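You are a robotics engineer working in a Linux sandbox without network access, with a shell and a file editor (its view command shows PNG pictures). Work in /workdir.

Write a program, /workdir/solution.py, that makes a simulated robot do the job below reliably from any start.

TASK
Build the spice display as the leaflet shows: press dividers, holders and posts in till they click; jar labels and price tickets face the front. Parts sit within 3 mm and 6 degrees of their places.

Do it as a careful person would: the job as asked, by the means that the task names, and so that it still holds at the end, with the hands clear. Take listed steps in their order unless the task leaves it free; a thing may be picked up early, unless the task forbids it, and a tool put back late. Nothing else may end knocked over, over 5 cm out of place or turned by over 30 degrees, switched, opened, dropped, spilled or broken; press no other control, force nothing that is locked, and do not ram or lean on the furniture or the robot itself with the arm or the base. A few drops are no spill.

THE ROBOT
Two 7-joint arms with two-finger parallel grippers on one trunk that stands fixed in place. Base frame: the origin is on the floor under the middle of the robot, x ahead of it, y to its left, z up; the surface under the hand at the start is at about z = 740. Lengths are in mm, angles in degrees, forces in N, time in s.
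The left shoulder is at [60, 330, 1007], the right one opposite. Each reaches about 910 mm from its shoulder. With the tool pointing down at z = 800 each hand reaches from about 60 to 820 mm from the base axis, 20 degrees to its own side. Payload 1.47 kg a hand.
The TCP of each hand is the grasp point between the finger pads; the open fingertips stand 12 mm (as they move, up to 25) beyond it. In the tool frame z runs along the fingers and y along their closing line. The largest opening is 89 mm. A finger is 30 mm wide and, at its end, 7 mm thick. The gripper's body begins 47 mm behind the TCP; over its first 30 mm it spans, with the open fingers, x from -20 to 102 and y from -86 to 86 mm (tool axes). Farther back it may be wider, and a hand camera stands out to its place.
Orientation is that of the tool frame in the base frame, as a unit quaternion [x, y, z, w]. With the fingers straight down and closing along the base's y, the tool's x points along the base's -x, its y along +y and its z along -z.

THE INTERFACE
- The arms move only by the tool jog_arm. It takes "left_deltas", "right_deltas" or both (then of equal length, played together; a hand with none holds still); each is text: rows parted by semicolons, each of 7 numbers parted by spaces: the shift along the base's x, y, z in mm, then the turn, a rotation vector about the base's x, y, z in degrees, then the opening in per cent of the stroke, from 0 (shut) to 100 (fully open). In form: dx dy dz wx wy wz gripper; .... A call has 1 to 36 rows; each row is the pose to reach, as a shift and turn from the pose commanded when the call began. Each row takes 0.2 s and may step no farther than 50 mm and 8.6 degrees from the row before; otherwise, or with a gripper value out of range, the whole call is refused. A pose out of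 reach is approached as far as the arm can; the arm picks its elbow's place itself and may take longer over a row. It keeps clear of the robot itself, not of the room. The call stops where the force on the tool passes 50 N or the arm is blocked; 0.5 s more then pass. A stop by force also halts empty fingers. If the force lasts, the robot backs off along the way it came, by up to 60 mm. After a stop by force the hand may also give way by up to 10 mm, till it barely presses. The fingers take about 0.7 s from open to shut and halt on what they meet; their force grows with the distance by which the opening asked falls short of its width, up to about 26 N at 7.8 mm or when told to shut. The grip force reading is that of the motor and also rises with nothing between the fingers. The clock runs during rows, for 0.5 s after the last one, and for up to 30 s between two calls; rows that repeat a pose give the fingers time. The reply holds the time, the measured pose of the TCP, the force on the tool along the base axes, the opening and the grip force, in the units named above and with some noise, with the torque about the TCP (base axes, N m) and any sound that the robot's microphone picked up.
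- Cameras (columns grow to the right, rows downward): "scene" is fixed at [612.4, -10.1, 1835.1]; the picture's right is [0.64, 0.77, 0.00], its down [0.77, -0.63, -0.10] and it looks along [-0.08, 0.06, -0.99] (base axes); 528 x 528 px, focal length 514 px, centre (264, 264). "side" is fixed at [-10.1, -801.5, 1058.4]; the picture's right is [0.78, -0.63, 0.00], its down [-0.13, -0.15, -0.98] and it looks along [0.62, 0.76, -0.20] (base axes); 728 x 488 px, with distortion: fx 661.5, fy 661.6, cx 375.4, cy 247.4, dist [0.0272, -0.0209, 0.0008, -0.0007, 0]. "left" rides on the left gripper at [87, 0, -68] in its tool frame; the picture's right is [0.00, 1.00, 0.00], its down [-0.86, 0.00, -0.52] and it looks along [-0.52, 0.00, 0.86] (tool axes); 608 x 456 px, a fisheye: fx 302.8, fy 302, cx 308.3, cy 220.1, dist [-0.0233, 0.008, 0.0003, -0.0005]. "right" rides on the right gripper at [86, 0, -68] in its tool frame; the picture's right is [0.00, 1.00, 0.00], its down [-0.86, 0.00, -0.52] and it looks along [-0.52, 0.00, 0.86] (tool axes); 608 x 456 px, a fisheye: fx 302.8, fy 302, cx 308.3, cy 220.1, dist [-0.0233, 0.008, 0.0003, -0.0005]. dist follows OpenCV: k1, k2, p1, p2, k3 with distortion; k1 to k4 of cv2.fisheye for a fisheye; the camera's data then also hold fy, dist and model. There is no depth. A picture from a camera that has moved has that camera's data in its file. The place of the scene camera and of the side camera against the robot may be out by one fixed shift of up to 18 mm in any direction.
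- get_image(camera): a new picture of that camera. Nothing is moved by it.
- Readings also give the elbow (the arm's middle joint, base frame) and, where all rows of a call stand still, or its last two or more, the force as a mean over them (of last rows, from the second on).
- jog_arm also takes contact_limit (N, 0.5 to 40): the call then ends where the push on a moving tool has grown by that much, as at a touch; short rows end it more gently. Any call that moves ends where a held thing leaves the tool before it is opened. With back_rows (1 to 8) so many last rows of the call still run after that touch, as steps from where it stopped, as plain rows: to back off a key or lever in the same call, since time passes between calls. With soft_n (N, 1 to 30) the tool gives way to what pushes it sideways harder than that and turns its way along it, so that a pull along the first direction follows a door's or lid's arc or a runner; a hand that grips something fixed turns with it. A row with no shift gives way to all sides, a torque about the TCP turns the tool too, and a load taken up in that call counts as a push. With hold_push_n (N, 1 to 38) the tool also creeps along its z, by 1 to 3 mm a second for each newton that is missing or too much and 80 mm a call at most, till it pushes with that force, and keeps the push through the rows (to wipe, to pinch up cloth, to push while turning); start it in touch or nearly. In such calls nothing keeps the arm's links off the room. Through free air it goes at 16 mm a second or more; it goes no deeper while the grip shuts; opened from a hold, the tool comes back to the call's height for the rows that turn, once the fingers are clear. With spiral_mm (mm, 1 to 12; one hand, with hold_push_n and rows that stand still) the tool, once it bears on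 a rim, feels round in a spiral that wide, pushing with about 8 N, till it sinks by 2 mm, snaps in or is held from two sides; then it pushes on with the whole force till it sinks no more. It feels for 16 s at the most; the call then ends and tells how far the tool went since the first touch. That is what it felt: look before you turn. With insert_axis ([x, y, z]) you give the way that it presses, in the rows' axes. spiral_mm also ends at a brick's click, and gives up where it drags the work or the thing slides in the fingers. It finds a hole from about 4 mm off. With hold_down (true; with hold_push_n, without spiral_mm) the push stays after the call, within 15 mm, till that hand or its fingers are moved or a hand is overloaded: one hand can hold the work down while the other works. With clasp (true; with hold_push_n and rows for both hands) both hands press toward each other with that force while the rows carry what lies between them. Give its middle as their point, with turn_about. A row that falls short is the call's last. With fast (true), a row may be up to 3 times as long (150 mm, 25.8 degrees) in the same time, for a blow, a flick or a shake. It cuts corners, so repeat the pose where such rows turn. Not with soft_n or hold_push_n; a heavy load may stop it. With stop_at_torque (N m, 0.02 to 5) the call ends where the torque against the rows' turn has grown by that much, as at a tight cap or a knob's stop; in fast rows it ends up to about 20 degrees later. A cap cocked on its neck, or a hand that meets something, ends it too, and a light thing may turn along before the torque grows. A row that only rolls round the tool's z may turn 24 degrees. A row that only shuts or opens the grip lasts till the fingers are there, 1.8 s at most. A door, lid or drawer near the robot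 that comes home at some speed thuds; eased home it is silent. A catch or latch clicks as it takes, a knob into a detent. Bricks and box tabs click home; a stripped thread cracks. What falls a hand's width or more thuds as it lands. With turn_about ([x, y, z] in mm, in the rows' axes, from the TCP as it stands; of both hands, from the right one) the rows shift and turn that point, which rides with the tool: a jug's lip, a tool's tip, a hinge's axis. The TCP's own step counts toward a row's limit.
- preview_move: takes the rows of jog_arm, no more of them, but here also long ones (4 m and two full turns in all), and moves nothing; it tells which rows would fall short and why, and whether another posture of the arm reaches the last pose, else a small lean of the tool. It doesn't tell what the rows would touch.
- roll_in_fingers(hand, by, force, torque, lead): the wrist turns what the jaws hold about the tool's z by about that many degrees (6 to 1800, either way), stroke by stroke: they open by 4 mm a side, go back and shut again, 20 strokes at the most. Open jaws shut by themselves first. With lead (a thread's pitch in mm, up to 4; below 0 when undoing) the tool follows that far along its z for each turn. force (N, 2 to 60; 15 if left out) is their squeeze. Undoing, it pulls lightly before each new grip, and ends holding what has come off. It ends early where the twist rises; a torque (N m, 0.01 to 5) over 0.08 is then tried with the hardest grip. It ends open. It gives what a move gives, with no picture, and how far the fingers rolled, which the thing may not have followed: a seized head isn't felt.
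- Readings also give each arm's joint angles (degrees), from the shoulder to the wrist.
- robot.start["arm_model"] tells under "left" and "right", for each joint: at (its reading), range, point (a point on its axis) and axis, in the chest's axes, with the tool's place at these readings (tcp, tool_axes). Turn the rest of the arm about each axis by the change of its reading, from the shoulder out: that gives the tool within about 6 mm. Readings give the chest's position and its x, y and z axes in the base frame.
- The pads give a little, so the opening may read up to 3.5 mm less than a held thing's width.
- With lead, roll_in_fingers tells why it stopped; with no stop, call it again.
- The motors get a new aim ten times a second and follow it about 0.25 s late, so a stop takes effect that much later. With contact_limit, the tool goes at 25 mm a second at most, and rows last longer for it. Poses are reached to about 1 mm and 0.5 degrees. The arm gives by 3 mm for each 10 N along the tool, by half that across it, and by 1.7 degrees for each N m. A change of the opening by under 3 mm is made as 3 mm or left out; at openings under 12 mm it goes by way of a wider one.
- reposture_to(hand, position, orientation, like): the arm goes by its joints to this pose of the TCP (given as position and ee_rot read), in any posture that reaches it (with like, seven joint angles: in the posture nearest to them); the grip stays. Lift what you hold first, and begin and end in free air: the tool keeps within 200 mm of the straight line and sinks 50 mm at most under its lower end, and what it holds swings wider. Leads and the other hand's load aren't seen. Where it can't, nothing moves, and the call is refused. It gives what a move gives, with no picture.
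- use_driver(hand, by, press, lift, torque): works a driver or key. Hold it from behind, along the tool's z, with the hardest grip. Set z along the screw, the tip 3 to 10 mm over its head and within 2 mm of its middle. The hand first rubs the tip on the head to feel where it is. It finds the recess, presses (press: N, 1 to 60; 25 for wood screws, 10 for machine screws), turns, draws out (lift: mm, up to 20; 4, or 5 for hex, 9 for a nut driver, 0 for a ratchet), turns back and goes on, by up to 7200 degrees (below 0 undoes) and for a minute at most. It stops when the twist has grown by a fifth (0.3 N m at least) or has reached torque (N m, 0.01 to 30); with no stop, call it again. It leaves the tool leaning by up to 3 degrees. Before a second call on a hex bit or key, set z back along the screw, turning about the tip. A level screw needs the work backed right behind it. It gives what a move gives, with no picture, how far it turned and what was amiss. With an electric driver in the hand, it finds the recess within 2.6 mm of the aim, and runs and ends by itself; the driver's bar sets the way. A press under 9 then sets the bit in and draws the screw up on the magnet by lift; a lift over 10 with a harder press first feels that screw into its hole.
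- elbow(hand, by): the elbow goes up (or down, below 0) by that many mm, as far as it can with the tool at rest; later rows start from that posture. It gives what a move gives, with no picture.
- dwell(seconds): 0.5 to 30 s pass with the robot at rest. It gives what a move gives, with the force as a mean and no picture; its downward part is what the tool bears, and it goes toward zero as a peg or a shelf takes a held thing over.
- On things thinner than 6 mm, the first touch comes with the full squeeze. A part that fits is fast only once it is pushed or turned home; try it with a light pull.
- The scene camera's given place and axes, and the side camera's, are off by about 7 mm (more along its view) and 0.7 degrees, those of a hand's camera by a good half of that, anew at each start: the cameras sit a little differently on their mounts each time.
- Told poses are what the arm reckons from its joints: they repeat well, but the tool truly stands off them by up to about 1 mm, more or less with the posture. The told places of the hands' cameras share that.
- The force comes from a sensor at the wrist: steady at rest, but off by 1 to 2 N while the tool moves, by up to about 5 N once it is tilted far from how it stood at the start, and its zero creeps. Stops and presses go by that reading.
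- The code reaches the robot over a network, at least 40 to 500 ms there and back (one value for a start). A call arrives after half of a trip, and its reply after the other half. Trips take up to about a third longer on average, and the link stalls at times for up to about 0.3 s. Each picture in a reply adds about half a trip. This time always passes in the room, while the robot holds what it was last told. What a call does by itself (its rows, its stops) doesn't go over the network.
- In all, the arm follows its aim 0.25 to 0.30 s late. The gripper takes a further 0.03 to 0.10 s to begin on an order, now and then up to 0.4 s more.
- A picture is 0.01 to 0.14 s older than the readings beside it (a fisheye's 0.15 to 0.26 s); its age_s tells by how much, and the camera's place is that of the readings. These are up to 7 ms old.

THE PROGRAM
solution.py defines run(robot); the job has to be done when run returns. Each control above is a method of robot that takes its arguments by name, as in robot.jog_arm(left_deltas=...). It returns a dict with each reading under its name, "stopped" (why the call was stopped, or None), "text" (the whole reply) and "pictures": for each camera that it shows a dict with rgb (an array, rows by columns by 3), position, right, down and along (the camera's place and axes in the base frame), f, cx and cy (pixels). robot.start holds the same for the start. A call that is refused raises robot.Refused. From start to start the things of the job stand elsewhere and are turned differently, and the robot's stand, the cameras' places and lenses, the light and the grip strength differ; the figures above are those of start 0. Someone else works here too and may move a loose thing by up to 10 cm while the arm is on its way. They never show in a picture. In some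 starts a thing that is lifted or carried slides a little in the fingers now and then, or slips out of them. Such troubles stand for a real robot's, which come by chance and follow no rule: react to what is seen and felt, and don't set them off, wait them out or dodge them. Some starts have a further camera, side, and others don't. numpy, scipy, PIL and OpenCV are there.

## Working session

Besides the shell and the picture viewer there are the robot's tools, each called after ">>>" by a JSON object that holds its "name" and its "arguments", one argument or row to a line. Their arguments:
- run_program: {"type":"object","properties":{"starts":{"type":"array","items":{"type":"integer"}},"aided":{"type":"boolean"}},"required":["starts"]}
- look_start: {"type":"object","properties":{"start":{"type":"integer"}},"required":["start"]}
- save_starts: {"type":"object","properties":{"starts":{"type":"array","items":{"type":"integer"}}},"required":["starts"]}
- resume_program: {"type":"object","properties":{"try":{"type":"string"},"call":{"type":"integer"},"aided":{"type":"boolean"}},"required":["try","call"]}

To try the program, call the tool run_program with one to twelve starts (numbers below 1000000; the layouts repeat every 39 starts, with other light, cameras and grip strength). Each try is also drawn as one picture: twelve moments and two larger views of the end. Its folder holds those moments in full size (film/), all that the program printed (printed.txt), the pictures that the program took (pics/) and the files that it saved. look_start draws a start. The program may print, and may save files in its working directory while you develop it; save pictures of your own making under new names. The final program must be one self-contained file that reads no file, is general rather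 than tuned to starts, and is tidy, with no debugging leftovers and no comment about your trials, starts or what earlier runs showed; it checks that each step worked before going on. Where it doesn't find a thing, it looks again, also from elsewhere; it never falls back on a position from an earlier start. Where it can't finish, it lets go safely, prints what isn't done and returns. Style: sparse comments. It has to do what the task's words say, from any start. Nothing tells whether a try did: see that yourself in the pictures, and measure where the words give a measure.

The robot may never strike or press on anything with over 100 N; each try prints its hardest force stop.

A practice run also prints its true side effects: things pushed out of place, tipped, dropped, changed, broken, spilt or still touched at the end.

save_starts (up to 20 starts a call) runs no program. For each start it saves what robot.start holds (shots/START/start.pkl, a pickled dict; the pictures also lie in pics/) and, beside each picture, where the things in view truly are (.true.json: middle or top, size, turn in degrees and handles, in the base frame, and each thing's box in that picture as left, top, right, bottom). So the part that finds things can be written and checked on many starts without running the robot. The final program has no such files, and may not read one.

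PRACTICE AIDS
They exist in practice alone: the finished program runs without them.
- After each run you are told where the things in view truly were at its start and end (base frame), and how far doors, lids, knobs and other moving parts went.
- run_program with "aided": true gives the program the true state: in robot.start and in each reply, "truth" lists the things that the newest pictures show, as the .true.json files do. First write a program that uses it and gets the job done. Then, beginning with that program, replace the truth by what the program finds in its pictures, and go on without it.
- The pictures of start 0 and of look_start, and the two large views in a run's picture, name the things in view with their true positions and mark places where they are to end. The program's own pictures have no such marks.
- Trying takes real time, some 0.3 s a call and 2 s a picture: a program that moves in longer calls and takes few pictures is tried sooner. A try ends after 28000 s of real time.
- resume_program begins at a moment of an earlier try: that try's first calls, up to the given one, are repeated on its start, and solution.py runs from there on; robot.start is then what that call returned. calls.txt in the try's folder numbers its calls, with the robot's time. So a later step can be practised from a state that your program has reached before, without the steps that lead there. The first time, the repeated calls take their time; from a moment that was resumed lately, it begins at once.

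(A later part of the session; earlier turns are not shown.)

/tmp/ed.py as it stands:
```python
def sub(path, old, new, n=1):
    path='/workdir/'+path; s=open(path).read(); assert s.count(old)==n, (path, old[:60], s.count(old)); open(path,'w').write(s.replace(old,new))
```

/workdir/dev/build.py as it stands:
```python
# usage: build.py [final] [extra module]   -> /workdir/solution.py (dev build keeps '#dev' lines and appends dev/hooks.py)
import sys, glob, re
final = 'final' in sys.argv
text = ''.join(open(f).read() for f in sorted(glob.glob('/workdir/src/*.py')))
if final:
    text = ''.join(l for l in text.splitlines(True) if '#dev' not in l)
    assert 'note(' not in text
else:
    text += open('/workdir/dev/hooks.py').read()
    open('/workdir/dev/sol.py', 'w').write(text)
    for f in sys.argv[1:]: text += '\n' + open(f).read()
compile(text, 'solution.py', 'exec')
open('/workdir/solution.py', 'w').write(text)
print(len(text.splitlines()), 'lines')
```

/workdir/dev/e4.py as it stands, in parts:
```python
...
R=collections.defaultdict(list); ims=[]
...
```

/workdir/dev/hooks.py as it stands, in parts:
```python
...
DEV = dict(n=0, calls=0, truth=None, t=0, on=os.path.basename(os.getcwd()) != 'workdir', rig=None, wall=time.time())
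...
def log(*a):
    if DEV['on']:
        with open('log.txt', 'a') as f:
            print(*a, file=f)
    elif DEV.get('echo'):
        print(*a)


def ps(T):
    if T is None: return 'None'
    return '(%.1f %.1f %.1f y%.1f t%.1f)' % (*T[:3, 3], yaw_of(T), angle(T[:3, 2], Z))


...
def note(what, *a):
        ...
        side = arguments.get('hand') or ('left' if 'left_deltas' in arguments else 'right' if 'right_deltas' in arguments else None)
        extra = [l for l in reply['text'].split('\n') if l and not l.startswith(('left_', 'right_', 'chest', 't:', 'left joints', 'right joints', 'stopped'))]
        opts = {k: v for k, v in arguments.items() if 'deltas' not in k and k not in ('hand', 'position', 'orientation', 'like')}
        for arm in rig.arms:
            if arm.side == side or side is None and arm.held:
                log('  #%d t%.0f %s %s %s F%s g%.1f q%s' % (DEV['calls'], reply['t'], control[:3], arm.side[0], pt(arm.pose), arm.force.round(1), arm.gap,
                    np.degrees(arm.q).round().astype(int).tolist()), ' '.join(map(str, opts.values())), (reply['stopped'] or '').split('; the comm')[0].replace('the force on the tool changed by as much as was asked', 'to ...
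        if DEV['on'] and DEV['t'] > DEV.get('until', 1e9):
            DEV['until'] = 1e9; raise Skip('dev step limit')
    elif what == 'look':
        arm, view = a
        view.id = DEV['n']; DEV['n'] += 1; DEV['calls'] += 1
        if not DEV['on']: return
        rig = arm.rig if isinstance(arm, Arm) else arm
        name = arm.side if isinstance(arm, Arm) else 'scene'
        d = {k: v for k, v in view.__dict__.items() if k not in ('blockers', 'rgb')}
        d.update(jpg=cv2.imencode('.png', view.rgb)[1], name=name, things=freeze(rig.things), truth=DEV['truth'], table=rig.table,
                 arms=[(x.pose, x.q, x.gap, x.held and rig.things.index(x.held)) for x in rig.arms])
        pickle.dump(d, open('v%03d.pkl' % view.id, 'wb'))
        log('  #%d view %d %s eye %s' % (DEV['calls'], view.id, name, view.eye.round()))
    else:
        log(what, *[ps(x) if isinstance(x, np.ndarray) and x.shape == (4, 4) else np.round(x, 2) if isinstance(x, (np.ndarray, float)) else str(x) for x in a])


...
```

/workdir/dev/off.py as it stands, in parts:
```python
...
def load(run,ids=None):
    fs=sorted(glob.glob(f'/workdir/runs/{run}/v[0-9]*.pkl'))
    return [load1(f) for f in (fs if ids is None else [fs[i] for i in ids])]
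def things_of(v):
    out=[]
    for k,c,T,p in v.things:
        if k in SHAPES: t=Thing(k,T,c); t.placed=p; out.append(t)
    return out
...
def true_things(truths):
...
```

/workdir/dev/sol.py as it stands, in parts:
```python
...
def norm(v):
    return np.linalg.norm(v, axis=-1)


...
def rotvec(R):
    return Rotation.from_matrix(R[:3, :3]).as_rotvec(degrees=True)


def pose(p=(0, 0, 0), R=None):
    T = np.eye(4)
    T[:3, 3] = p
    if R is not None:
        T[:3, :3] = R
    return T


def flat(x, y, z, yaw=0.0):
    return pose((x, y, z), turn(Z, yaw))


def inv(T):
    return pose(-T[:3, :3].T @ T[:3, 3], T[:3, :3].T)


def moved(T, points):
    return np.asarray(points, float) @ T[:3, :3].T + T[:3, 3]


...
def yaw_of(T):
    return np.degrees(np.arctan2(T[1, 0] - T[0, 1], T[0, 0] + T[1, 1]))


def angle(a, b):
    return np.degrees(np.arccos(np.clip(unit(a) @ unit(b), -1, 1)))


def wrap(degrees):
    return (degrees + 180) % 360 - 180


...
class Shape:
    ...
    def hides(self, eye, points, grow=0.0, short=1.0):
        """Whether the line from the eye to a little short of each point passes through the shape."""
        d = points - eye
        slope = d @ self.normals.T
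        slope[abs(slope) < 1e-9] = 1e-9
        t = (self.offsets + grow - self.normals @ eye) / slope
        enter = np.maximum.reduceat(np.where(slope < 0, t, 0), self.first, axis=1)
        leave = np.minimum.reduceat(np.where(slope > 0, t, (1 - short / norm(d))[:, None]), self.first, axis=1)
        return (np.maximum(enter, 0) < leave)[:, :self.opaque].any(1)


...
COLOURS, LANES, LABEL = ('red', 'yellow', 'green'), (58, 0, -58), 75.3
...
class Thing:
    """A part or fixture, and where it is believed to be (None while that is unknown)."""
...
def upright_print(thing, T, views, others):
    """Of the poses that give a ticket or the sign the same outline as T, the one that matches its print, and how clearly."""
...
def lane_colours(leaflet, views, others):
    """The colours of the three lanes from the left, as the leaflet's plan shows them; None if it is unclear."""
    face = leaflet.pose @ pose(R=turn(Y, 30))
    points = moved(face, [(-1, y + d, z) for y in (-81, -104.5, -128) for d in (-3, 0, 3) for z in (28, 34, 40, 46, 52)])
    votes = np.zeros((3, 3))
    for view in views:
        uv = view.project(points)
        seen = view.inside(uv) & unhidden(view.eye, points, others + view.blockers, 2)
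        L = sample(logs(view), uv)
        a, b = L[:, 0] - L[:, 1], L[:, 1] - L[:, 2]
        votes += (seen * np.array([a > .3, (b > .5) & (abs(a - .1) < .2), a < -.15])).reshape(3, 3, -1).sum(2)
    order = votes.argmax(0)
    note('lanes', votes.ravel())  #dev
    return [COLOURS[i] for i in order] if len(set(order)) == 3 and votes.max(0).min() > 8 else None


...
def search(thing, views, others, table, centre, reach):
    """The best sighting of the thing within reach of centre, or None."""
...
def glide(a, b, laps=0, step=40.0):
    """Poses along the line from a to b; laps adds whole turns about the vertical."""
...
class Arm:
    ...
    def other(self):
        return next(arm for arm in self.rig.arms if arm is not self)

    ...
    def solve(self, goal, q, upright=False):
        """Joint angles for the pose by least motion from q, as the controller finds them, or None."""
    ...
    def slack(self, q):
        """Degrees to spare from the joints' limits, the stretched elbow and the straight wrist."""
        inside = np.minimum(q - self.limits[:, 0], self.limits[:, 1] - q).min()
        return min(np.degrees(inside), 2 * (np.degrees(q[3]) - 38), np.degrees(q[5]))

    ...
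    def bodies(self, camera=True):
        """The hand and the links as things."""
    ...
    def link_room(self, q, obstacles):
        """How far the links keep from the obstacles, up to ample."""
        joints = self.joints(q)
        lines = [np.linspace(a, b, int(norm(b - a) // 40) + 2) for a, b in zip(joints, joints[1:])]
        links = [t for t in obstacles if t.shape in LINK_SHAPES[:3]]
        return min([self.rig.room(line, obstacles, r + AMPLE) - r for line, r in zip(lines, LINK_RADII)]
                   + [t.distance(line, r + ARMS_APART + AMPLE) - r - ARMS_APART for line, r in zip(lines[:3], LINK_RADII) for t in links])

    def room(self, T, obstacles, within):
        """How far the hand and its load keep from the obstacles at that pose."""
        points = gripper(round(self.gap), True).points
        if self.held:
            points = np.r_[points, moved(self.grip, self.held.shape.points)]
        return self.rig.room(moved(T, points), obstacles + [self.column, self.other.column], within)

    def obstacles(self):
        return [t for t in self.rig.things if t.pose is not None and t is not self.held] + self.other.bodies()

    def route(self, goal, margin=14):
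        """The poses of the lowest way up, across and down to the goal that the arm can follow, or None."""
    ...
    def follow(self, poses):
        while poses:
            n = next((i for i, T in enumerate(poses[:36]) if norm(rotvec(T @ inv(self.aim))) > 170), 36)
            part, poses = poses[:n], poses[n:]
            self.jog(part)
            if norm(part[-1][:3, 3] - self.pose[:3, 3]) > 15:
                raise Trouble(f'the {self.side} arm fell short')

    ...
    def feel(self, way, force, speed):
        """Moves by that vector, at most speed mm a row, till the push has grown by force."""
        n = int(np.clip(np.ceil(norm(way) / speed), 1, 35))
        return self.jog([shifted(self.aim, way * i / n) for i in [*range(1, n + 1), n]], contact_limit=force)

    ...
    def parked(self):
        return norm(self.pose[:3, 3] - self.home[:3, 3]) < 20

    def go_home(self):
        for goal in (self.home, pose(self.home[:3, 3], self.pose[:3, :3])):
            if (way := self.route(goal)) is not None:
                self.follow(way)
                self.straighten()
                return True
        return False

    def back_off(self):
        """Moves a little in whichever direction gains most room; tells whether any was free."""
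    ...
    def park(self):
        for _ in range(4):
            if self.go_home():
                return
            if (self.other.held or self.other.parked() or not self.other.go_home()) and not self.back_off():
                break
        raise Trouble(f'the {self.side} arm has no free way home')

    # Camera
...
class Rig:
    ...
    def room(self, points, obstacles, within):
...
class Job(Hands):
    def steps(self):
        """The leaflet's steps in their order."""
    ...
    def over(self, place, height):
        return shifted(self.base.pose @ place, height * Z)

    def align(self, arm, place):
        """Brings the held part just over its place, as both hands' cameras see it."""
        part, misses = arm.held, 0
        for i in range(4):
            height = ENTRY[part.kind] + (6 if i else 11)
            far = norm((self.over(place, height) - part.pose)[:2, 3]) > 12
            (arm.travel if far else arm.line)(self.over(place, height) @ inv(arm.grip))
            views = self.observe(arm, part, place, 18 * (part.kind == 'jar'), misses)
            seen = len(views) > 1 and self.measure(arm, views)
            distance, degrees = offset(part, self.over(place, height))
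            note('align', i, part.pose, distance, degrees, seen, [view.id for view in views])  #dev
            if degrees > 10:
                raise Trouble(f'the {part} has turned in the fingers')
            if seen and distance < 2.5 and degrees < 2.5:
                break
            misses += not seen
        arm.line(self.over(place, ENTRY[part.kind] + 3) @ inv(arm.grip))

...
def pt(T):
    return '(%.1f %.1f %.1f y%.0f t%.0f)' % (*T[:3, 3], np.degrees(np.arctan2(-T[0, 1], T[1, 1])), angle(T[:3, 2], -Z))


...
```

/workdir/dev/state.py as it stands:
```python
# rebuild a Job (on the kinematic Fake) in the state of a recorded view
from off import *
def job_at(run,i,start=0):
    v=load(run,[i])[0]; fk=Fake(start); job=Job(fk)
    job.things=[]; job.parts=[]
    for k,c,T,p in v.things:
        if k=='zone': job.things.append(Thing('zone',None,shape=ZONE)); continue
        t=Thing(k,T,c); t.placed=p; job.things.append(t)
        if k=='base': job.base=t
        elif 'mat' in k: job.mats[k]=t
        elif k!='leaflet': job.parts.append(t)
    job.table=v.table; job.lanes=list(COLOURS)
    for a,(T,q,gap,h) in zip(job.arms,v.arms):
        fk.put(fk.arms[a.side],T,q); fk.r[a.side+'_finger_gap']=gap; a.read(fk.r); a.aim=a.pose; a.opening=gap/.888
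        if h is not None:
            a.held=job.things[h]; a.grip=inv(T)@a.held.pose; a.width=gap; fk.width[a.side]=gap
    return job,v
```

```bash
cd /workdir/dev; cat > d2.py <<'EOF'
from state import *
job,v=job_at('016_start19',97,19)
L=job.arms[0]; ob=L.obstacles()
print(pt(L.pose),'room',L.room(L.aim,ob,50),'link',L.link_room(L.q,ob),'slack',L.slack(L.q))
for t in ob:
    r=L.room(L.aim,[t],50)
    if r<50: print(t,r)
job,v=job_at('016_start19',95,19); L=job.arms[0]; R=job.arms[1]; R.park(); ob=L.obstacles()
for goal in (L.home, pose(L.home[:3, 3], L.pose[:3, :3])):
  for laps in (0,1):
    q=L.q; out=[]
    for T in glide(L.aim,goal,laps):
        q=L.solve(T,q)
        if q is None: out.append('None'); break
        out.append('%.0f/%.0f'%(L.slack(q),L.link_room(q,ob)))
    print(laps,*out, None if q is None else np.degrees(q).round())
print(L.route(L.home) is not None, L.go_home(), L.back_off())
EOF
python3 d2.py
```

```text
(568.9 -15.8 926.4 y-57 t20) room 35.02757393655007 link 8 slack 23.900000000000016
hand 35.02757393655007
0 28/8 37/8 40/8 42/8 46/8 50/8 53/8 57/8 61/8 64/8 66/8 67/8 67/8 67/8 67/8 66/8 66/8 65/8 [-19.  -6.   9. 116.   1.  71. -10.]
1 21/8 15/8 6/8 -4/8 -15/8 -25/8 -36/8 -46/8 -56/8 -65/8 -74/8 -82/8 -89/8 -96/8 -102/8 -108/8 -114/8 -119/8 -125/8 -130/8 -134/8 -139/8 -143/8 -148/8 -152/8 -156/8 -160/8 -163/8 -167/8 -171/8 -174/8 -176/8 -178/8 [  9.  -6. -17. 116.  -2.  71. 353.]
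0 26/8 29/8 35/8 40/8 42/8 45/8 48/8 51/8 53/8 54/8 56/8 57/8 58/8 [-13. -11.  -5. 123.  21.  64.  96.]
1 21/8 15/8 5/8 -5/8 -15/8 -25/8 -35/8 -45/8 -54/8 -62/8 -70/8 -78/8 -85/8 -91/8 -98/8 -104/8 -110/8 -115/8 -121/8 -126/8 -131/8 -136/8 -142/8 -147/8 -152/8 -157/8 -162/8 -167/8 -172/8 -177/8 -183/8 -188/8 -193/8 -198/8 -204/8 -209/8 -215/8 -221/8 -226/8 -232/8 -238/8 -245/8 -251/8 -258/8 -265/8 -272/8 -279/8 -284/8 -287/8 [ 18. -13. -33. 123.  14.  62. 462.]
True True True
```

```bash
cd /workdir/dev; grep -h "^lanes\|^fit leaflet\|^TROUBLE\|^leaflet" ../runs/016_start30/log.txt | head -34 | cut -c1-140; grep -c "^lanes" ../runs/01[2-6]_*/log.txt | awk -F: '$2>1'
```

```text
fit leaflet (764.1 -10.0 739.5 y-4.1 t0.0) (767.2 -13.5 739.5 y-4.6 t0.0) 0.72 2957.96 [0, 1, 3, 5, 11, 13]
fit leaflet (764.1 10.0 739.5 y-8.1 t0.0) (767.0 -4.6 739.5 y-5.4 t0.0) 0.74 2964.2 [0, 1, 3, 5, 11, 13]
fit leaflet (764.1 -10.0 739.5 y-8.1 t0.0) (771.7 -13.6 739.5 y-5.5 t0.0) 0.7 2933.05 [0, 1, 3, 5, 11, 13]
fit leaflet (764.1 10.0 739.5 y-4.1 t0.0) (767.1 -4.8 739.5 y-5.3 t0.0) 0.74 2950.4 [0, 1, 3, 5, 11, 13]
lanes [112.  57.   0.   0.  46.   0.   0.   0.  89.]
fit leaflet (764.1 -10.0 739.5 y-4.1 t0.0) (770.6 -9.0 739.5 y-5.2 t0.0) 0.77 1233.83 [0, 19]
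fit leaflet (764.1 10.0 739.5 y-8.1 t0.0) (768.9 -6.3 739.5 y-5.9 t0.0) 0.8 1244.89 [0, 19]
fit leaflet (764.1 -10.0 739.5 y-8.1 t0.0) (768.9 -6.4 739.5 y-5.9 t0.0) 0.8 1244.88 [0, 19]
fit leaflet (764.1 10.0 739.5 y-4.1 t0.0) (770.6 -8.9 739.5 y-5.2 t0.0) 0.77 1233.78 [0, 19]
lanes [11.  3.  0.  0.  8.  0.  0.  0. 10.]
fit leaflet (764.1 -10.0 739.5 y-4.1 t0.0) (767.6 -6.3 739.5 y-5.3 t0.0) 0.69 1311.38 [0, 20]
fit leaflet (764.1 -30.0 739.5 y-4.1 t0.0) (768.7 -7.3 739.5 y-4.9 t0.0) 0.67 1305.96 [0, 20]
fit leaflet (764.1 10.0 739.5 y-8.1 t0.0) (768.9 -4.0 739.5 y-6.2 t0.0) 0.66 1324.93 [0, 20]
fit leaflet (764.1 -10.0 739.5 y-8.1 t0.0) (769.0 -4.0 739.5 y-6.2 t0.0) 0.66 1324.75 [0, 20]
lanes [7. 1. 0. 0. 6. 0. 0. 0. 7.]
fit leaflet (764.1 -10.0 739.5 y-4.1 t0.0) (770.5 -9.5 739.5 y-5.2 t0.0) 0.75 1251.96 [0, 21]
fit leaflet (764.1 10.0 739.5 y-8.1 t0.0) (769.7 -7.2 739.5 y-5.8 t0.0) 0.75 1257.42 [0, 21]
fit leaflet (764.1 -10.0 739.5 y-8.1 t0.0) (770.5 -9.3 739.5 y-5.3 t0.0) 0.76 1251.83 [0, 21]
fit leaflet (764.1 10.0 739.5 y-4.1 t0.0) (770.5 -9.5 739.5 y-5.2 t0.0) 0.75 1251.92 [0, 21]
lanes [10.  5.  0.  0.  5.  0.  0.  0.  9.]
fit leaflet (764.1 -10.0 739.5 y-4.1 t0.0) (764.3 -7.1 739.5 y-4.5 t0.0) 0.67 1342.14 [0, 22]
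fit leaflet (764.1 -10.0 739.5 y-8.1 t0.0) (769.1 -4.0 739.5 y-6.3 t0.0) 0.66 1335.44 [0, 22]
fit leaflet (764.1 -30.0 739.5 y-4.1 t0.0) (764.3 -7.1 739.5 y-4.5 t0.0) 0.66 1342.19 [0, 22]
fit leaflet (764.1 10.0 739.5 y-8.1 t0.0) (769.2 -4.0 739.5 y-6.2 t0.0) 0.65 1335.31 [0, 22]
lanes [8. 0. 0. 0. 6. 0. 0. 0. 5.]
TROUBLE the leaflet's plan could not be read
fit leaflet (763.9 -10.1 740.2 y-4.1 t0.0) (771.5 -11.5 740.2 y-5.2 t0.0) 0.68 2903.34 [23, 24, 26, 28, 34, 36]
fit leaflet (763.9 9.9 740.2 y-8.1 t0.0) (764.4 -5.8 740.2 y-5.2 t0.0) 0.67 2998.32 [23, 24, 26, 28, 34, 36]
fit leaflet (763.9 -10.1 740.2 y-8.1 t0.0) (771.4 -11.1 740.2 y-5.4 t0.0) 0.69 2903.91 [23, 24, 26, 28, 34, 36]
fit leaflet (763.9 9.9 740.2 y-4.1 t0.0) (771.4 -11.4 740.2 y-5.2 t0.0) 0.69 2903.53 [23, 24, 26, 28, 34, 36]
lanes [85. 26.  0.  0. 52.  0.  0.  0. 77.]
leaflet (771.4 -11.1 740.2 y-5.4 t0.0)
TROUBLE the divider slipped out of the fingers
TROUBLE the post slipped out of the fingers
../runs/016_start30/log.txt:6
```

```bash
cd /workdir/dev; cat off.py | head -40; cat s2.py
```

```text
# offline helpers: load recorded views, overlays
import sys, glob, json; sys.path.insert(0,'/workdir/dev')
from fake import *
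from cam import sheet
_rig=Rig(Fake(0))
def load1(f):
    d=pickle.load(open(f,'rb')); v=View.__new__(View); v.__dict__.update(d); v.rgb=cv2.imdecode(d['jpg'],1); v.blockers=[]
    for a,(T,q,gap,_) in zip(_rig.arms,d['arms']):
        a.pose,a.q,a.gap=T,q,gap; v.blockers+=a.bodies(camera=a.side!=d['name'])
    return v
def load(run,ids=None):
    fs=sorted(glob.glob(f'/workdir/runs/{run}/v[0-9]*.pkl'))
    return [load1(f) for f in (fs if ids is None else [fs[i] for i in ids])]
def things_of(v):
    out=[]
    for k,c,T,p in v.things:
        if k in SHAPES: t=Thing(k,T,c); t.placed=p; out.append(t)
    return out
def draw(v,things,scale=2,crop=None,flip=True):
    im=cv2.resize(v.rgb,None,fx=scale,fy=scale,interpolation=cv2.INTER_CUBIC)
    for t in things:
        if t.pose is None: continue
        E=t.shape.edges; T=inv(t.pose); eye=moved(T,v.eye); w=eye-E[:,:3]
        f1,f2=(E[:,6:9]*w).sum(1)>0,(E[:,9:12]*w).sum(1)>0; c=(E[:,6:9]*E[:,9:12]).sum(1)
        k=(f1!=f2)|(f1&f2&((c<.8)|(c>.9999))); P=E[k,:3]; P=P[~t.shape.hides(eye,P,-.15)]
        for u in v.project(moved(t.pose,P)): cv2.circle(im,tuple(np.round(((u+.5)*scale-.5)*4).astype(int)),2+scale,(255,0,255),-1,cv2.LINE_AA,2)
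    if crop is not None:
        c,r=crop; u=(v.project(np.asarray(c,float))+.5)*scale; im=cv2.getRectSubPix(im,(int(2*r*scale),int(2*r*scale*.8)),tuple(map(float,np.round(u))))
    return np.ascontiguousarray(im[::-1,::-1]) if flip and v.fisheye is not None else im
def set9():
    D=pickle.load(open('/workdir/dev/set9.pkl','rb'))
    for V,B in D.values():
        for v in V:
            for a,(T,q,gap,_) in zip(_rig.arms,v.arms): a.pose,a.q,a.gap=T,q,gap; v.blockers+=a.bodies(camera=a.side!=v.name)
    return D
NAMES={'header sign':('sign',None,27.5),'lane divider':('divider',None,16),'ticket holder':('holder',None,6),'red price ticket':('ticket','red',18),'yellow price ticket':('ticket','yellow',18),'green price ticket':('ticket','green',18),
 'chilli flake jar':('jar','red',42),'five spice jar':('jar','yellow',42),'green pepper jar':('jar','green',42)}
def true_things(truths):
    T={}
    for L in truths:
# s2.py run firstid [x,y,z,rx,ry,rz ...]: list sightings of one drop case, draw best (and given) poses
from s1 import *
import sol
c=next(c for c in drops(sys.argv[1]) if c[3][0]==int(sys.argv[2])); V,part,others,tt=case(*c); S=[]
init=Sighting.__init__
def rec(self,*a): init(self,*a); S.append(self)
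Sighting.__init__=rec
f=search(part,V,others,V[0].table,np.r_[part.last[:2],760],220)
show=lambda s:'%s c%s w%.2f m%.2f s%.2f sp%.2f L%.0f'%(ps(s.pose),moved(s.pose,part.shape.centre).round(1),s.worth,s.met,s.share,s.spill,s.length)
for s in sorted(S,key=lambda s:-s.worth)[:4]: print(S.index(s),show(s))
if tt: print('true',tt.mid,tt.tilt,yaw_of(tt.pose))
P=[f.pose]
for a in sys.argv[3:]:
    a=[float(x) for x in a.split(',')]; T=pose(a[:3],turn(a[3:],1))@pose(-part.shape.centre); s=Sighting(Blotch(part,V,others),others,T,(2,2,2,2,2,2)); print('given',show(s)); P.append(s.pose)
r=int(25+part.shape.radius*.8)
rows=[np.concatenate([cv2.resize(draw(v,[Thing(part.kind,T)],4,(moved(f.pose,part.shape.centre),r)),(320,256),interpolation=cv2.INTER_AREA) for v in V],1) for T in P]
cv2.imwrite('../view/s.png',np.concatenate(rows)[...,::-1])
```

```bash
cd /workdir/dev; cat s1.py; grep -n "def unhidden" -A14 ../src/b_vision.py; grep -n "hides(" ../src/*.py | cut -c1-150
```

```text
# search harness on recorded drops: s1.py "glob" [kind] [start] [v]
from off import *
import glob,os,re,time
def drops(pattern):
    for d in sorted(glob.glob('../runs/'+pattern)):
        run=os.path.basename(d); L=open(d+'/log.txt').read().split('\n')
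        for i,l in enumerate(L):
            if l.startswith('TROUBLE') and 'slipped' in l:
                name=re.search(r'the (.*) slipped',l).group(1); kind=name.split()[-1]; ids=[]
                for x in L[i+1:]:
                    if x.startswith(('found','TROUBLE','SKIP','STEP')) or len(ids)==4: break
                    if ' view ' in x: ids.append(int(x.split()[2]))
                if not ids: continue
                before=[int(x.split()[2]) for x in L[:i] if ' view ' in x][-1]
                tool=next(x for x in L[i::-1] if ' jog ' in x); side='lr'.index(tool.split()[3])
                yield run,name,kind,ids,before,side,tool,L[i-2]
def case(run,name,kind,ids,before,side,tool,drop):
    V=load(run,ids); w=load(run,[before])[0]; th=things_of(V[0]); old=things_of(w); colour=name.split()[0] if ' ' in name else None
    k=next(i for i,t in enumerate(th) if t.pose is None and (t.kind,t.colour)==(kind,colour)); part=th[k]
    others=[t for t in th if t.pose is not None]
    x,y,z,yaw=[float(a) for a in re.search(r'\((\S+) (\S+) (\S+) y(\S+) ',tool).groups()]
    T0=w.arms[side][0]; d=np.array([x,y,z])-T0[:3,3]
    if drop.startswith('DROP'):
        x,y,z,yaw=[float(a) for a in re.search(r'\((\S+) (\S+) (\S+) y(\S+) ',drop).groups()]; held=flat(x,y,z,yaw)
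    else: held=flat(x,y,z-SHAPES[kind].hi[2]-12,yaw_of(old[k].pose))
    part.hints=[old[k].pose,held]; part.last=moved(held,part.shape.centre)
    tt=[t for t in true_things([v.truth for v in V]) if (t.kind,t.colour)==(kind,colour) and all(norm(t.mid-o.centre)>4 for o in others)]
    return V,part,others,(min(tt,key=lambda t:norm(t.mid-part.last)) if tt else None)
if __name__=='__main__':
    ims=[]
    for c in drops(sys.argv[1]):
        if len(sys.argv)>2 and c[2] not in sys.argv[2] and sys.argv[2]!='-': continue
        V,part,others,tt=case(*c); t0=time.process_time(); DEV['echo']='v' in sys.argv
        f=search(part,V,others,V[0].table,np.r_[part.last[:2],760],220)
        s='%s %s %s cpu%.0f '%(c[0].replace('_start','/'),c[1],c[3],time.process_time()-t0)
        if f:
            m=moved(f.pose,part.shape.centre); s+='%s w%.2f(m%.2f s%.2f)'%(ps(f.pose),f.worth,f.met,f.share)
            if tt: e=norm(m-tt.mid); dt=angle(f.pose[:3,2],Z)-tt.tilt; s+=' err %.1f/%.0f %s'%(e,dt,'BAD true %s t%d'%(tt.mid,tt.tilt) if e>3 or abs(dt)>6 and not(part.kind in('ticket','sign') and abs(dt+2*tt.tilt-180)<6) else '')
        print(s,flush=True)
54:def unhidden(eye, points, things, grow=0.0):
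55-    free = np.ones(len(points), bool)
56-    d = points - eye
57-    for thing in things:
58-        to_centre = thing.centre - eye
59-        nearest = d * np.clip(d @ to_centre / (d * d).sum(1), 0, 1)[:, None]
60-        test = free & (norm(nearest - to_centre) < thing.shape.radius + grow)
61-        if test.any():
62-            T = inv(thing.pose)
63-            free[test] = ~thing.shape.hides(moved(T, eye), moved(T, points[test]), grow, 2.5 + 2 * grow)
64-    return free
65-
66-
67-# ---------------------------------------------------------------- the base's holes
68-
../src/a_shapes.py:174:    def hides(self, eye, points, grow=0.0, short=1.0):
../src/b_vision.py:63:            free[test] = ~thing.shape.hides(moved(T, eye), moved(T, points[test]), grow, 2.5 + 2 * grow)
../src/b_vision2.py:65:        edges = edges[~thing.shape.hides(moved(inv(thing.pose), view.eye), edges[:, :3], -.15)]
../src/b_vision2.py:171:        keep[keep] = ~thing.shape.hides(eye, edges[keep, :3], -.15)
```

```bash
cd /workdir; cat > /tmp/p4.py <<'EOF'
import sys; sys.path.insert(0,'/tmp')
from ed import sub
A,V1,V2,V3,C,D,E,F=['src/'+n+'.py' for n in ('a_shapes','b_vision','b_vision2','b_vision3','c_arms','d_plan','e_look','f_job')]
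sub(A,'''    def hides(self, eye, points, grow=0.0, short=1.0):
        """Whether the line from the eye to a little short of each point passes through the shape."""
''','''    def crossed(self, eye, points, grow, short):
        """Whether the line from the eye to a little short of each point passes through each prism."""
''')
sub(A,'''        return (np.maximum(enter, 0) < leave)[:, :self.opaque].any(1)
''','''        return np.maximum(enter, 0) < leave

    def hides_own(self, eye, points):
        return self.crossed(eye, points, -.15, 1)[:, :self.opaque].any(1)
''')
sub(V1,"~thing.shape.hides(moved(T, eye), moved(T, points[test]), grow, 2.5 + 2 * grow)","~thing.shape.crossed(moved(T, eye), moved(T, points[test]), grow, 2.5 + 2 * grow).any(1)")
sub(V2,"thing.shape.hides(moved(inv(thing.pose), view.eye), edges[:, :3], -.15)","thing.shape.hides_own(moved(inv(thing.pose), view.eye), edges[:, :3])")
sub(V2,"thing.shape.hides(eye, edges[keep, :3], -.15)","thing.shape.hides_own(eye, edges[keep, :3])")
sub('dev/off.py',"t.shape.hides(eye,P,-.15)","t.shape.hides_own(eye,P)")
sub(V3,'''    order = votes.argmax(0)
    note('lanes', votes.ravel())  #dev
    return [COLOURS[i] for i in order] if len(set(order)) == 3 and votes.max(0).min() > 8 else None
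''','''    (best, order), (second, _) = sorted((-votes[order, range(3)].sum(), order) for order in itertools.permutations(range(3)))[:2]
    note('lanes', votes.ravel())  #dev
    return [COLOURS[i] for i in order] if second - best > 8 and votes[order, range(3)].min() > 3 else None
''')
sub(C,'''        return [t for t in self.rig.things if t.pose is not None and t is not self.held] + self.other.bodies()
''','''        """All that is known to be about, and lost parts where they may have come to stand."""
        guessed = [Thing(t.kind, T) for t in self.rig.things if t.pose is None for T in (t.origin, t.goal) if T is not None]
        return [t for t in self.rig.things if t.pose is not None and t is not self.held] + guessed + self.other.bodies()
''')
sub(C,'''            if norm(part[-1][:3, 3] - self.pose[:3, 3]) > 15:
''','''            if norm(part[-1][:3, 3] - self.pose[:3, 3]) > 15 or norm(rotvec(part[-1] @ inv(self.pose))) > 5:
''')
sub(C,'''        for _ in range(4):
            if self.go_home():
                return
            if (self.other.held or self.other.parked() or not self.other.go_home()) and not self.back_off():
                break
''','''        for _ in range(4):
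            if self.go_home():
                return
            if (self.other.held or self.other.parked() or not self.other.go_home()) and not self.back_off():
                if self.pose[2, 3] > self.home[2, 3] or self.feel(40 * Z, 8, 5):
                    break
''')
sub(F,'''            far = norm((self.over(place, height) - part.pose)[:2, 3]) > 12
            (arm.travel if far else arm.line)(self.over(place, height) @ inv(arm.grip))
''','''            goal = self.over(place, height) @ inv(arm.grip)
            near = norm((goal - arm.aim)[:2, 3]) < 12 and norm(rotvec(goal @ inv(arm.aim))) < 12
            (arm.line if near else arm.travel)(goal)
''')
sub('dev/hooks.py',"""            DEV['until'] = 1e9; raise Skip""","""            for arm in rig.arms: arm.aim = arm.pose
            DEV['until'] = 1e9; raise Skip""")
sub('dev/hooks.py',"""    else:
        log(what,""","""    else:
        if what == 'best' and DEV['on']: pickle.dump((a[0].hints, a[0].last), open('h%03d.pkl' % a[3][-1], 'wb'))
        log(what,""")
EOF
python3 /tmp/p4.py; python3 dev/build.py; cat > dev/s3.py <<'EOF'
# search harness on recorded hunts (016+): s3.py "glob" kind[,kind] [firstid] [v]
from off import *
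import glob,os,re,time
P=lambda l:flat(*[float(a) for a in re.search(r'\((\S+) (\S+) (\S+) y(\S+) ',l).groups()])
def hunts(pattern,kinds):
    for d in sorted(glob.glob('../runs/'+pattern)):
        run=os.path.basename(d); origin=last=goal=None
        for l in open(d+'/log.txt'):
            if l.startswith('STEP'): step=' '.join(l.split()[1:-4]); origin=last=None
            if l.startswith('plan'): origin=P(l)
            if l.startswith(('DROP','checked','found')) and '(' in l: last=P(l)
            if l.startswith('best'):
                ids=eval(l[l.rindex('['):]); name=l[5:].split(' (')[0].split(' None')[0]; kind=name.split()[-1]
                if len(ids)>2 and kind in kinds and 'step' in dir():
                    V=load(run,ids); th=things_of(V[0]); colour=name.split()[0] if ' ' in name else None
                    part=next(t for t in th if t.pose is None and (t.kind,t.colour)==(kind,colour)); others=[t for t in th if t.pose is not None]
                    base=next(t for t in th if t.kind=='base'); J=Job.__new__(Job); J.lanes=list(COLOURS); goal=base.pose@next(s for s in J.steps() if s.name==step).place
                    if os.path.exists(f'{d}/h{ids[-1]:03d}.pkl'): part.hints,part.last=pickle.load(open(f'{d}/h{ids[-1]:03d}.pkl','rb'))
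                    else: part.hints=[T for T in (origin,goal,last if last is not None else goal) if T is not None]; part.last=moved(part.hints[-1],part.shape.centre)
                    tt=[t for t in true_things([v.truth for v in V]) if (t.kind,t.colour)==(kind,colour) and all(norm(t.mid-o.centre)>4 for o in others)] if V[0].truth else []
                    yield run,ids,V,part,others,(min(tt,key=lambda t:norm(t.mid-part.last)) if tt else None),l
if __name__=='__main__':
    only=[int(a) for a in sys.argv[3:] if a.isdigit()]
    for run,ids,V,part,others,tt,l in hunts(sys.argv[1],sys.argv[2]):
        if only and ids[0] not in only: continue
        t0=time.process_time(); DEV['echo']='v' in sys.argv
        f=search(part,V,others,V[0].table,np.r_[part.last[:2],770],220)
        s='%s %s %d was %s cpu%.0f '%(run.replace('_start','/'),part,ids[0],l.split(')')[1].split()[0] if ')' in l else None,time.process_time()-t0)
        if f:
            m=moved(f.pose,part.shape.centre); s+='%s w%.2f(m%.2f s%.2f L%.0f)'%(ps(f.pose),f.worth,f.met,f.share,f.length)
            if part.kind=='ticket':
                U,mg=upright_print(part,f.pose,V,others); s+=' print y%.0f %.1f'%(yaw_of(U),mg)
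                if tt and tt.tilt<45 and abs(wrap(yaw_of(U)-yaw_of(tt.pose)))>90: s+=' WRONGPRINT'
            if tt: e=norm(m-tt.mid); dt=angle(f.pose[:3,2],Z)-tt.tilt; s+=' err %.1f/%.0f %s'%(e,dt,'BAD true %s t%d'%(tt.mid,tt.tilt) if e>3 or abs(dt)>6 and not(part.kind in('ticket','sign') and abs(dt+2*tt.tilt-180)<6) else '')
        print(s,flush=True)
EOF
cd dev; (python3 s3.py "016_*" post > /tmp/a.txt 2>&1 & timeout 560 python3 s3.py "016_start[123][2459]" ticket > /tmp/b.txt 2>&1; wait); cat /tmp/a.txt /tmp/b.txt | cut -c1-170
```

```text
2303 lines
016/19 post 96 was 0.97 cpu13 (715.9 -180.2 761.4 y66.8 t0.1) w0.98(m0.81 s0.41 L1037)
016/19 post 101 was 0.9 cpu14 (716.0 -179.3 761.3 y3.6 t0.1) w0.89(m0.80 s0.25 L1001)
016/19 post 106 was 1.03 cpu12 (716.3 -179.5 761.3 y5.0 t0.0) w1.03(m0.80 s0.55 L969)
016/19 post 112 was 0.96 cpu12 (716.0 -179.7 761.3 y4.8 t0.1) w0.84(m0.80 s0.20 L973)
016/19 post 117 was 0.95 cpu11 (716.0 -299.8 761.4 y43.7 t0.1) w0.96(m0.81 s0.36 L1040)
016/19 post 122 was 0.96 cpu13 (715.5 -299.7 761.3 y35.0 t0.1) w0.96(m0.81 s0.39 L1030)
016/29 post 40 was 0.71 cpu14 (641.6 -86.1 766.6 y56.5 t94.0) w0.98(m0.60 s0.86 L1103)
016/29 post 45 was 0.39 cpu13 (342.3 50.5 742.2 y96.0 t91.0) w0.60(m0.52 s0.81 L1187)
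016/29 post 49 was 0.59 cpu8 (649.0 -107.9 755.7 y56.7 t78.8) w0.92(m0.73 s0.70 L300)
016/29 post 54 was 0.85 cpu11 (642.1 -89.5 762.6 y-112.0 t93.1) w0.93(m0.56 s0.84 L924)
016/29 post 76 was 0.97 cpu11 (664.9 -349.2 761.7 y-35.9 t0.0) w0.97(m0.76 s0.48 L960)
016/3 post 35 was 0.88 cpu10 (715.6 -180.7 761.0 y37.4 t0.0) w0.89(m0.74 s0.37 L1026)
016/3 post 45 was 0.92 cpu9 (715.0 -300.6 761.0 y34.9 t0.0) w0.93(m0.77 s0.38 L1028)
016/30 post 60 was 1.12 cpu11 (635.9 90.4 760.2 y28.1 t0.2) w1.05(m0.79 s0.55 L1036)
016/34 post 37 was 1.19 cpu9 (633.5 190.1 758.7 y31.6 t1.4) w1.16(m0.89 s0.60 L566)
016/34 post 42 was 1.2 cpu13 (635.9 29.4 758.5 y4.6 t0.4) w1.14(m0.78 s0.74 L1199)
016/38 post 42 was 1.16 cpu10 (634.7 188.9 759.4 y-8.7 t0.3) w1.10(m0.82 s0.61 L624)
016/15 red ticket 70 was 1.18 cpu11 (497.8 280.3 752.0 y-1.3 t0.0) w1.17(m0.82 s0.75 L590) print y-1 13.5 err 0.4/0 
016/15 green ticket 85 was 0.97 cpu12 (551.4 3.4 761.6 y-0.0 t5.1) w0.97(m0.76 s0.47 L597) print y-0 0.8 err 1.7/5 
016/15 green ticket 92 was 1.11 cpu7 (552.5 4.9 793.3 y82.5 t180.0) w0.61(m0.73 s0.00 L124) print y82 0.2 err 398.6/180 BAD true [500. 400. 780.] t0
016/29 red ticket 95 was 0.92 cpu12 (499.3 68.5 760.4 y0.1 t0.4) w0.93(m0.73 s0.45 L500) print y0 4.5 err 1.9/-1 
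016/29 red ticket 103 was 1.34 cpu8 (583.9 26.6 769.2 y-118.9 t104.2) w0.63(m0.68 s0.00 L265) print y61 20.1 err 289.4/14 BAD true [ 439. -204.  753.] t90
016/29 red ticket 112 was 1.31 cpu12 (440.3 -221.7 753.3 y-82.0 t90.0) w1.31(m0.87 s0.92 L773) print y-82 0.0 err 1.2/0 
016/29 red ticket 126 was 1.32 cpu12 (440.5 -221.9 753.3 y-82.0 t90.0) w1.32(m0.88 s0.92 L749) print y-82 0.0 err 1.1/-0 
016/29 green ticket 139 was 0.79 cpu11 (498.3 -45.9 761.7 y1.4 t4.8) w0.80(m0.72 s0.21 L465) print y1 1.3 err 0.6/5 
016/29 green ticket 143 was 1.03 cpu10 (496.2 -47.0 763.8 y0.4 t1.7) w1.06(m0.77 s0.64 L480) print y0 16.5 err 2.1/2 
016/32 green ticket 63 was 1.19 cpu11 (497.8 411.2 753.4 y0.6 t0.7) w1.20(m0.84 s0.78 L569) print y1 12.1 err 1.6/1 
016/32 yellow ticket 78 was 0.88 cpu11 (550.0 110.6 763.0 y-0.5 t2.4) w0.95(m0.83 s0.27 L577) print y-1 0.2 err 1.5/2 
016/32 yellow ticket 82 was 0.97 cpu11 (548.4 110.8 762.9 y-0.4 t0.3) w0.97(m0.82 s0.34 L718) print y-0 6.6 err 0.9/0 
016/32 green ticket 91 was 0.84 cpu10 (550.3 53.0 760.0 y-0.3 t4.0) w0.85(m0.76 s0.22 L570) print y170 0.6 WRONGPRINT err 2.8/4 
016/32 green ticket 95 was 0.92 cpu8 (546.8 52.6 762.3 y-0.1 t1.7) w0.94(m0.71 s0.52 L465) print y-0 5.2 err 0.9/2 
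016/32 yellow ticket 110 was 0.85 cpu10 (544.3 110.3 763.6 y-0.3 t7.3) w0.83(m0.75 s0.21 L627) print y-0 3.3 WRONGPRINT err 1.9/7 BAD true [548. 110. 780.] t0
016/32 yellow ticket 114 was 0.9 cpu10 (551.9 110.1 763.0 y-0.1 t4.8) w0.88(m0.79 s0.22 L774) print y180 12.6 err 2.5/5 
016/32 yellow ticket 127 was 0.92 cpu12 (546.1 110.4 763.1 y-0.4 t0.2) w0.89(m0.72 s0.38 L537) print y180 4.3 err 1.4/-3 
016/32 yellow ticket 132 was 0.89 cpu11 (546.5 110.5 763.0 y-0.1 t0.6) w0.88(m0.74 s0.33 L535) print y180 6.4 err 1.2/-2 
016/32 yellow ticket 136 was 0.91 cpu9 (547.4 110.9 763.0 y-0.4 t2.3) w0.92(m0.77 s0.34 L702) print y180 8.1 err 1.2/-1 
016/32 yellow ticket 149 was 0.92 cpu11 (543.9 110.3 762.9 y-0.5 t2.0) w0.92(m0.73 s0.43 L710) print y-1 6.0 WRONGPRINT err 1.7/-2 
016/32 yellow ticket 164 was 0.84 cpu11 (549.5 111.0 761.1 y-0.0 t2.9) w0.81(m0.71 s0.24 L589) print y180 3.1 err 1.5/2 
016/32 yellow ticket 168 was 0.92 cpu9 (544.4 110.1 763.7 y-0.0 t8.1) w0.88(m0.78 s0.23 L803) print y-0 5.9 WRONGPRINT err 2.5/7 BAD true [549. 110. 780.] t1
016/32 green ticket 177 was 0.94 cpu8 (550.3 54.8 761.5 y0.6 t2.7) w0.97(m0.77 s0.46 L550) print y173 1.7 WRONGPRINT err 1.8/2 
016/32 green ticket 182 was 0.76 cpu8 (548.6 54.6 763.3 y-0.0 t4.8) w0.81(m0.72 s0.25 L520) print y-0 7.4 err 1.2/-0 
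016/32 green ticket 186 was 0.93 cpu9 (546.7 52.9 762.7 y179.8 t8.7) w0.94(m0.73 s0.47 L546) print y-0 8.8 err 0.9/4 
016/34 yellow ticket 64 was 0.88 cpu10 (499.7 109.9 761.6 y0.4 t2.1) w0.91(m0.81 s0.24 L615) print y0 4.6 err 1.2/2 
016/34 yellow ticket 68 was 0.95 cpu11 (498.6 109.4 761.8 y0.5 t0.9) w1.00(m0.84 s0.37 L666) print y1 1.8 err 0.6/1 
016/34 green ticket 78 was 1.14 cpu11 (447.6 409.4 752.1 y-0.4 t4.1) w1.21(m0.84 s0.80 L655) print y-0 16.0 err 0.4/0 
```

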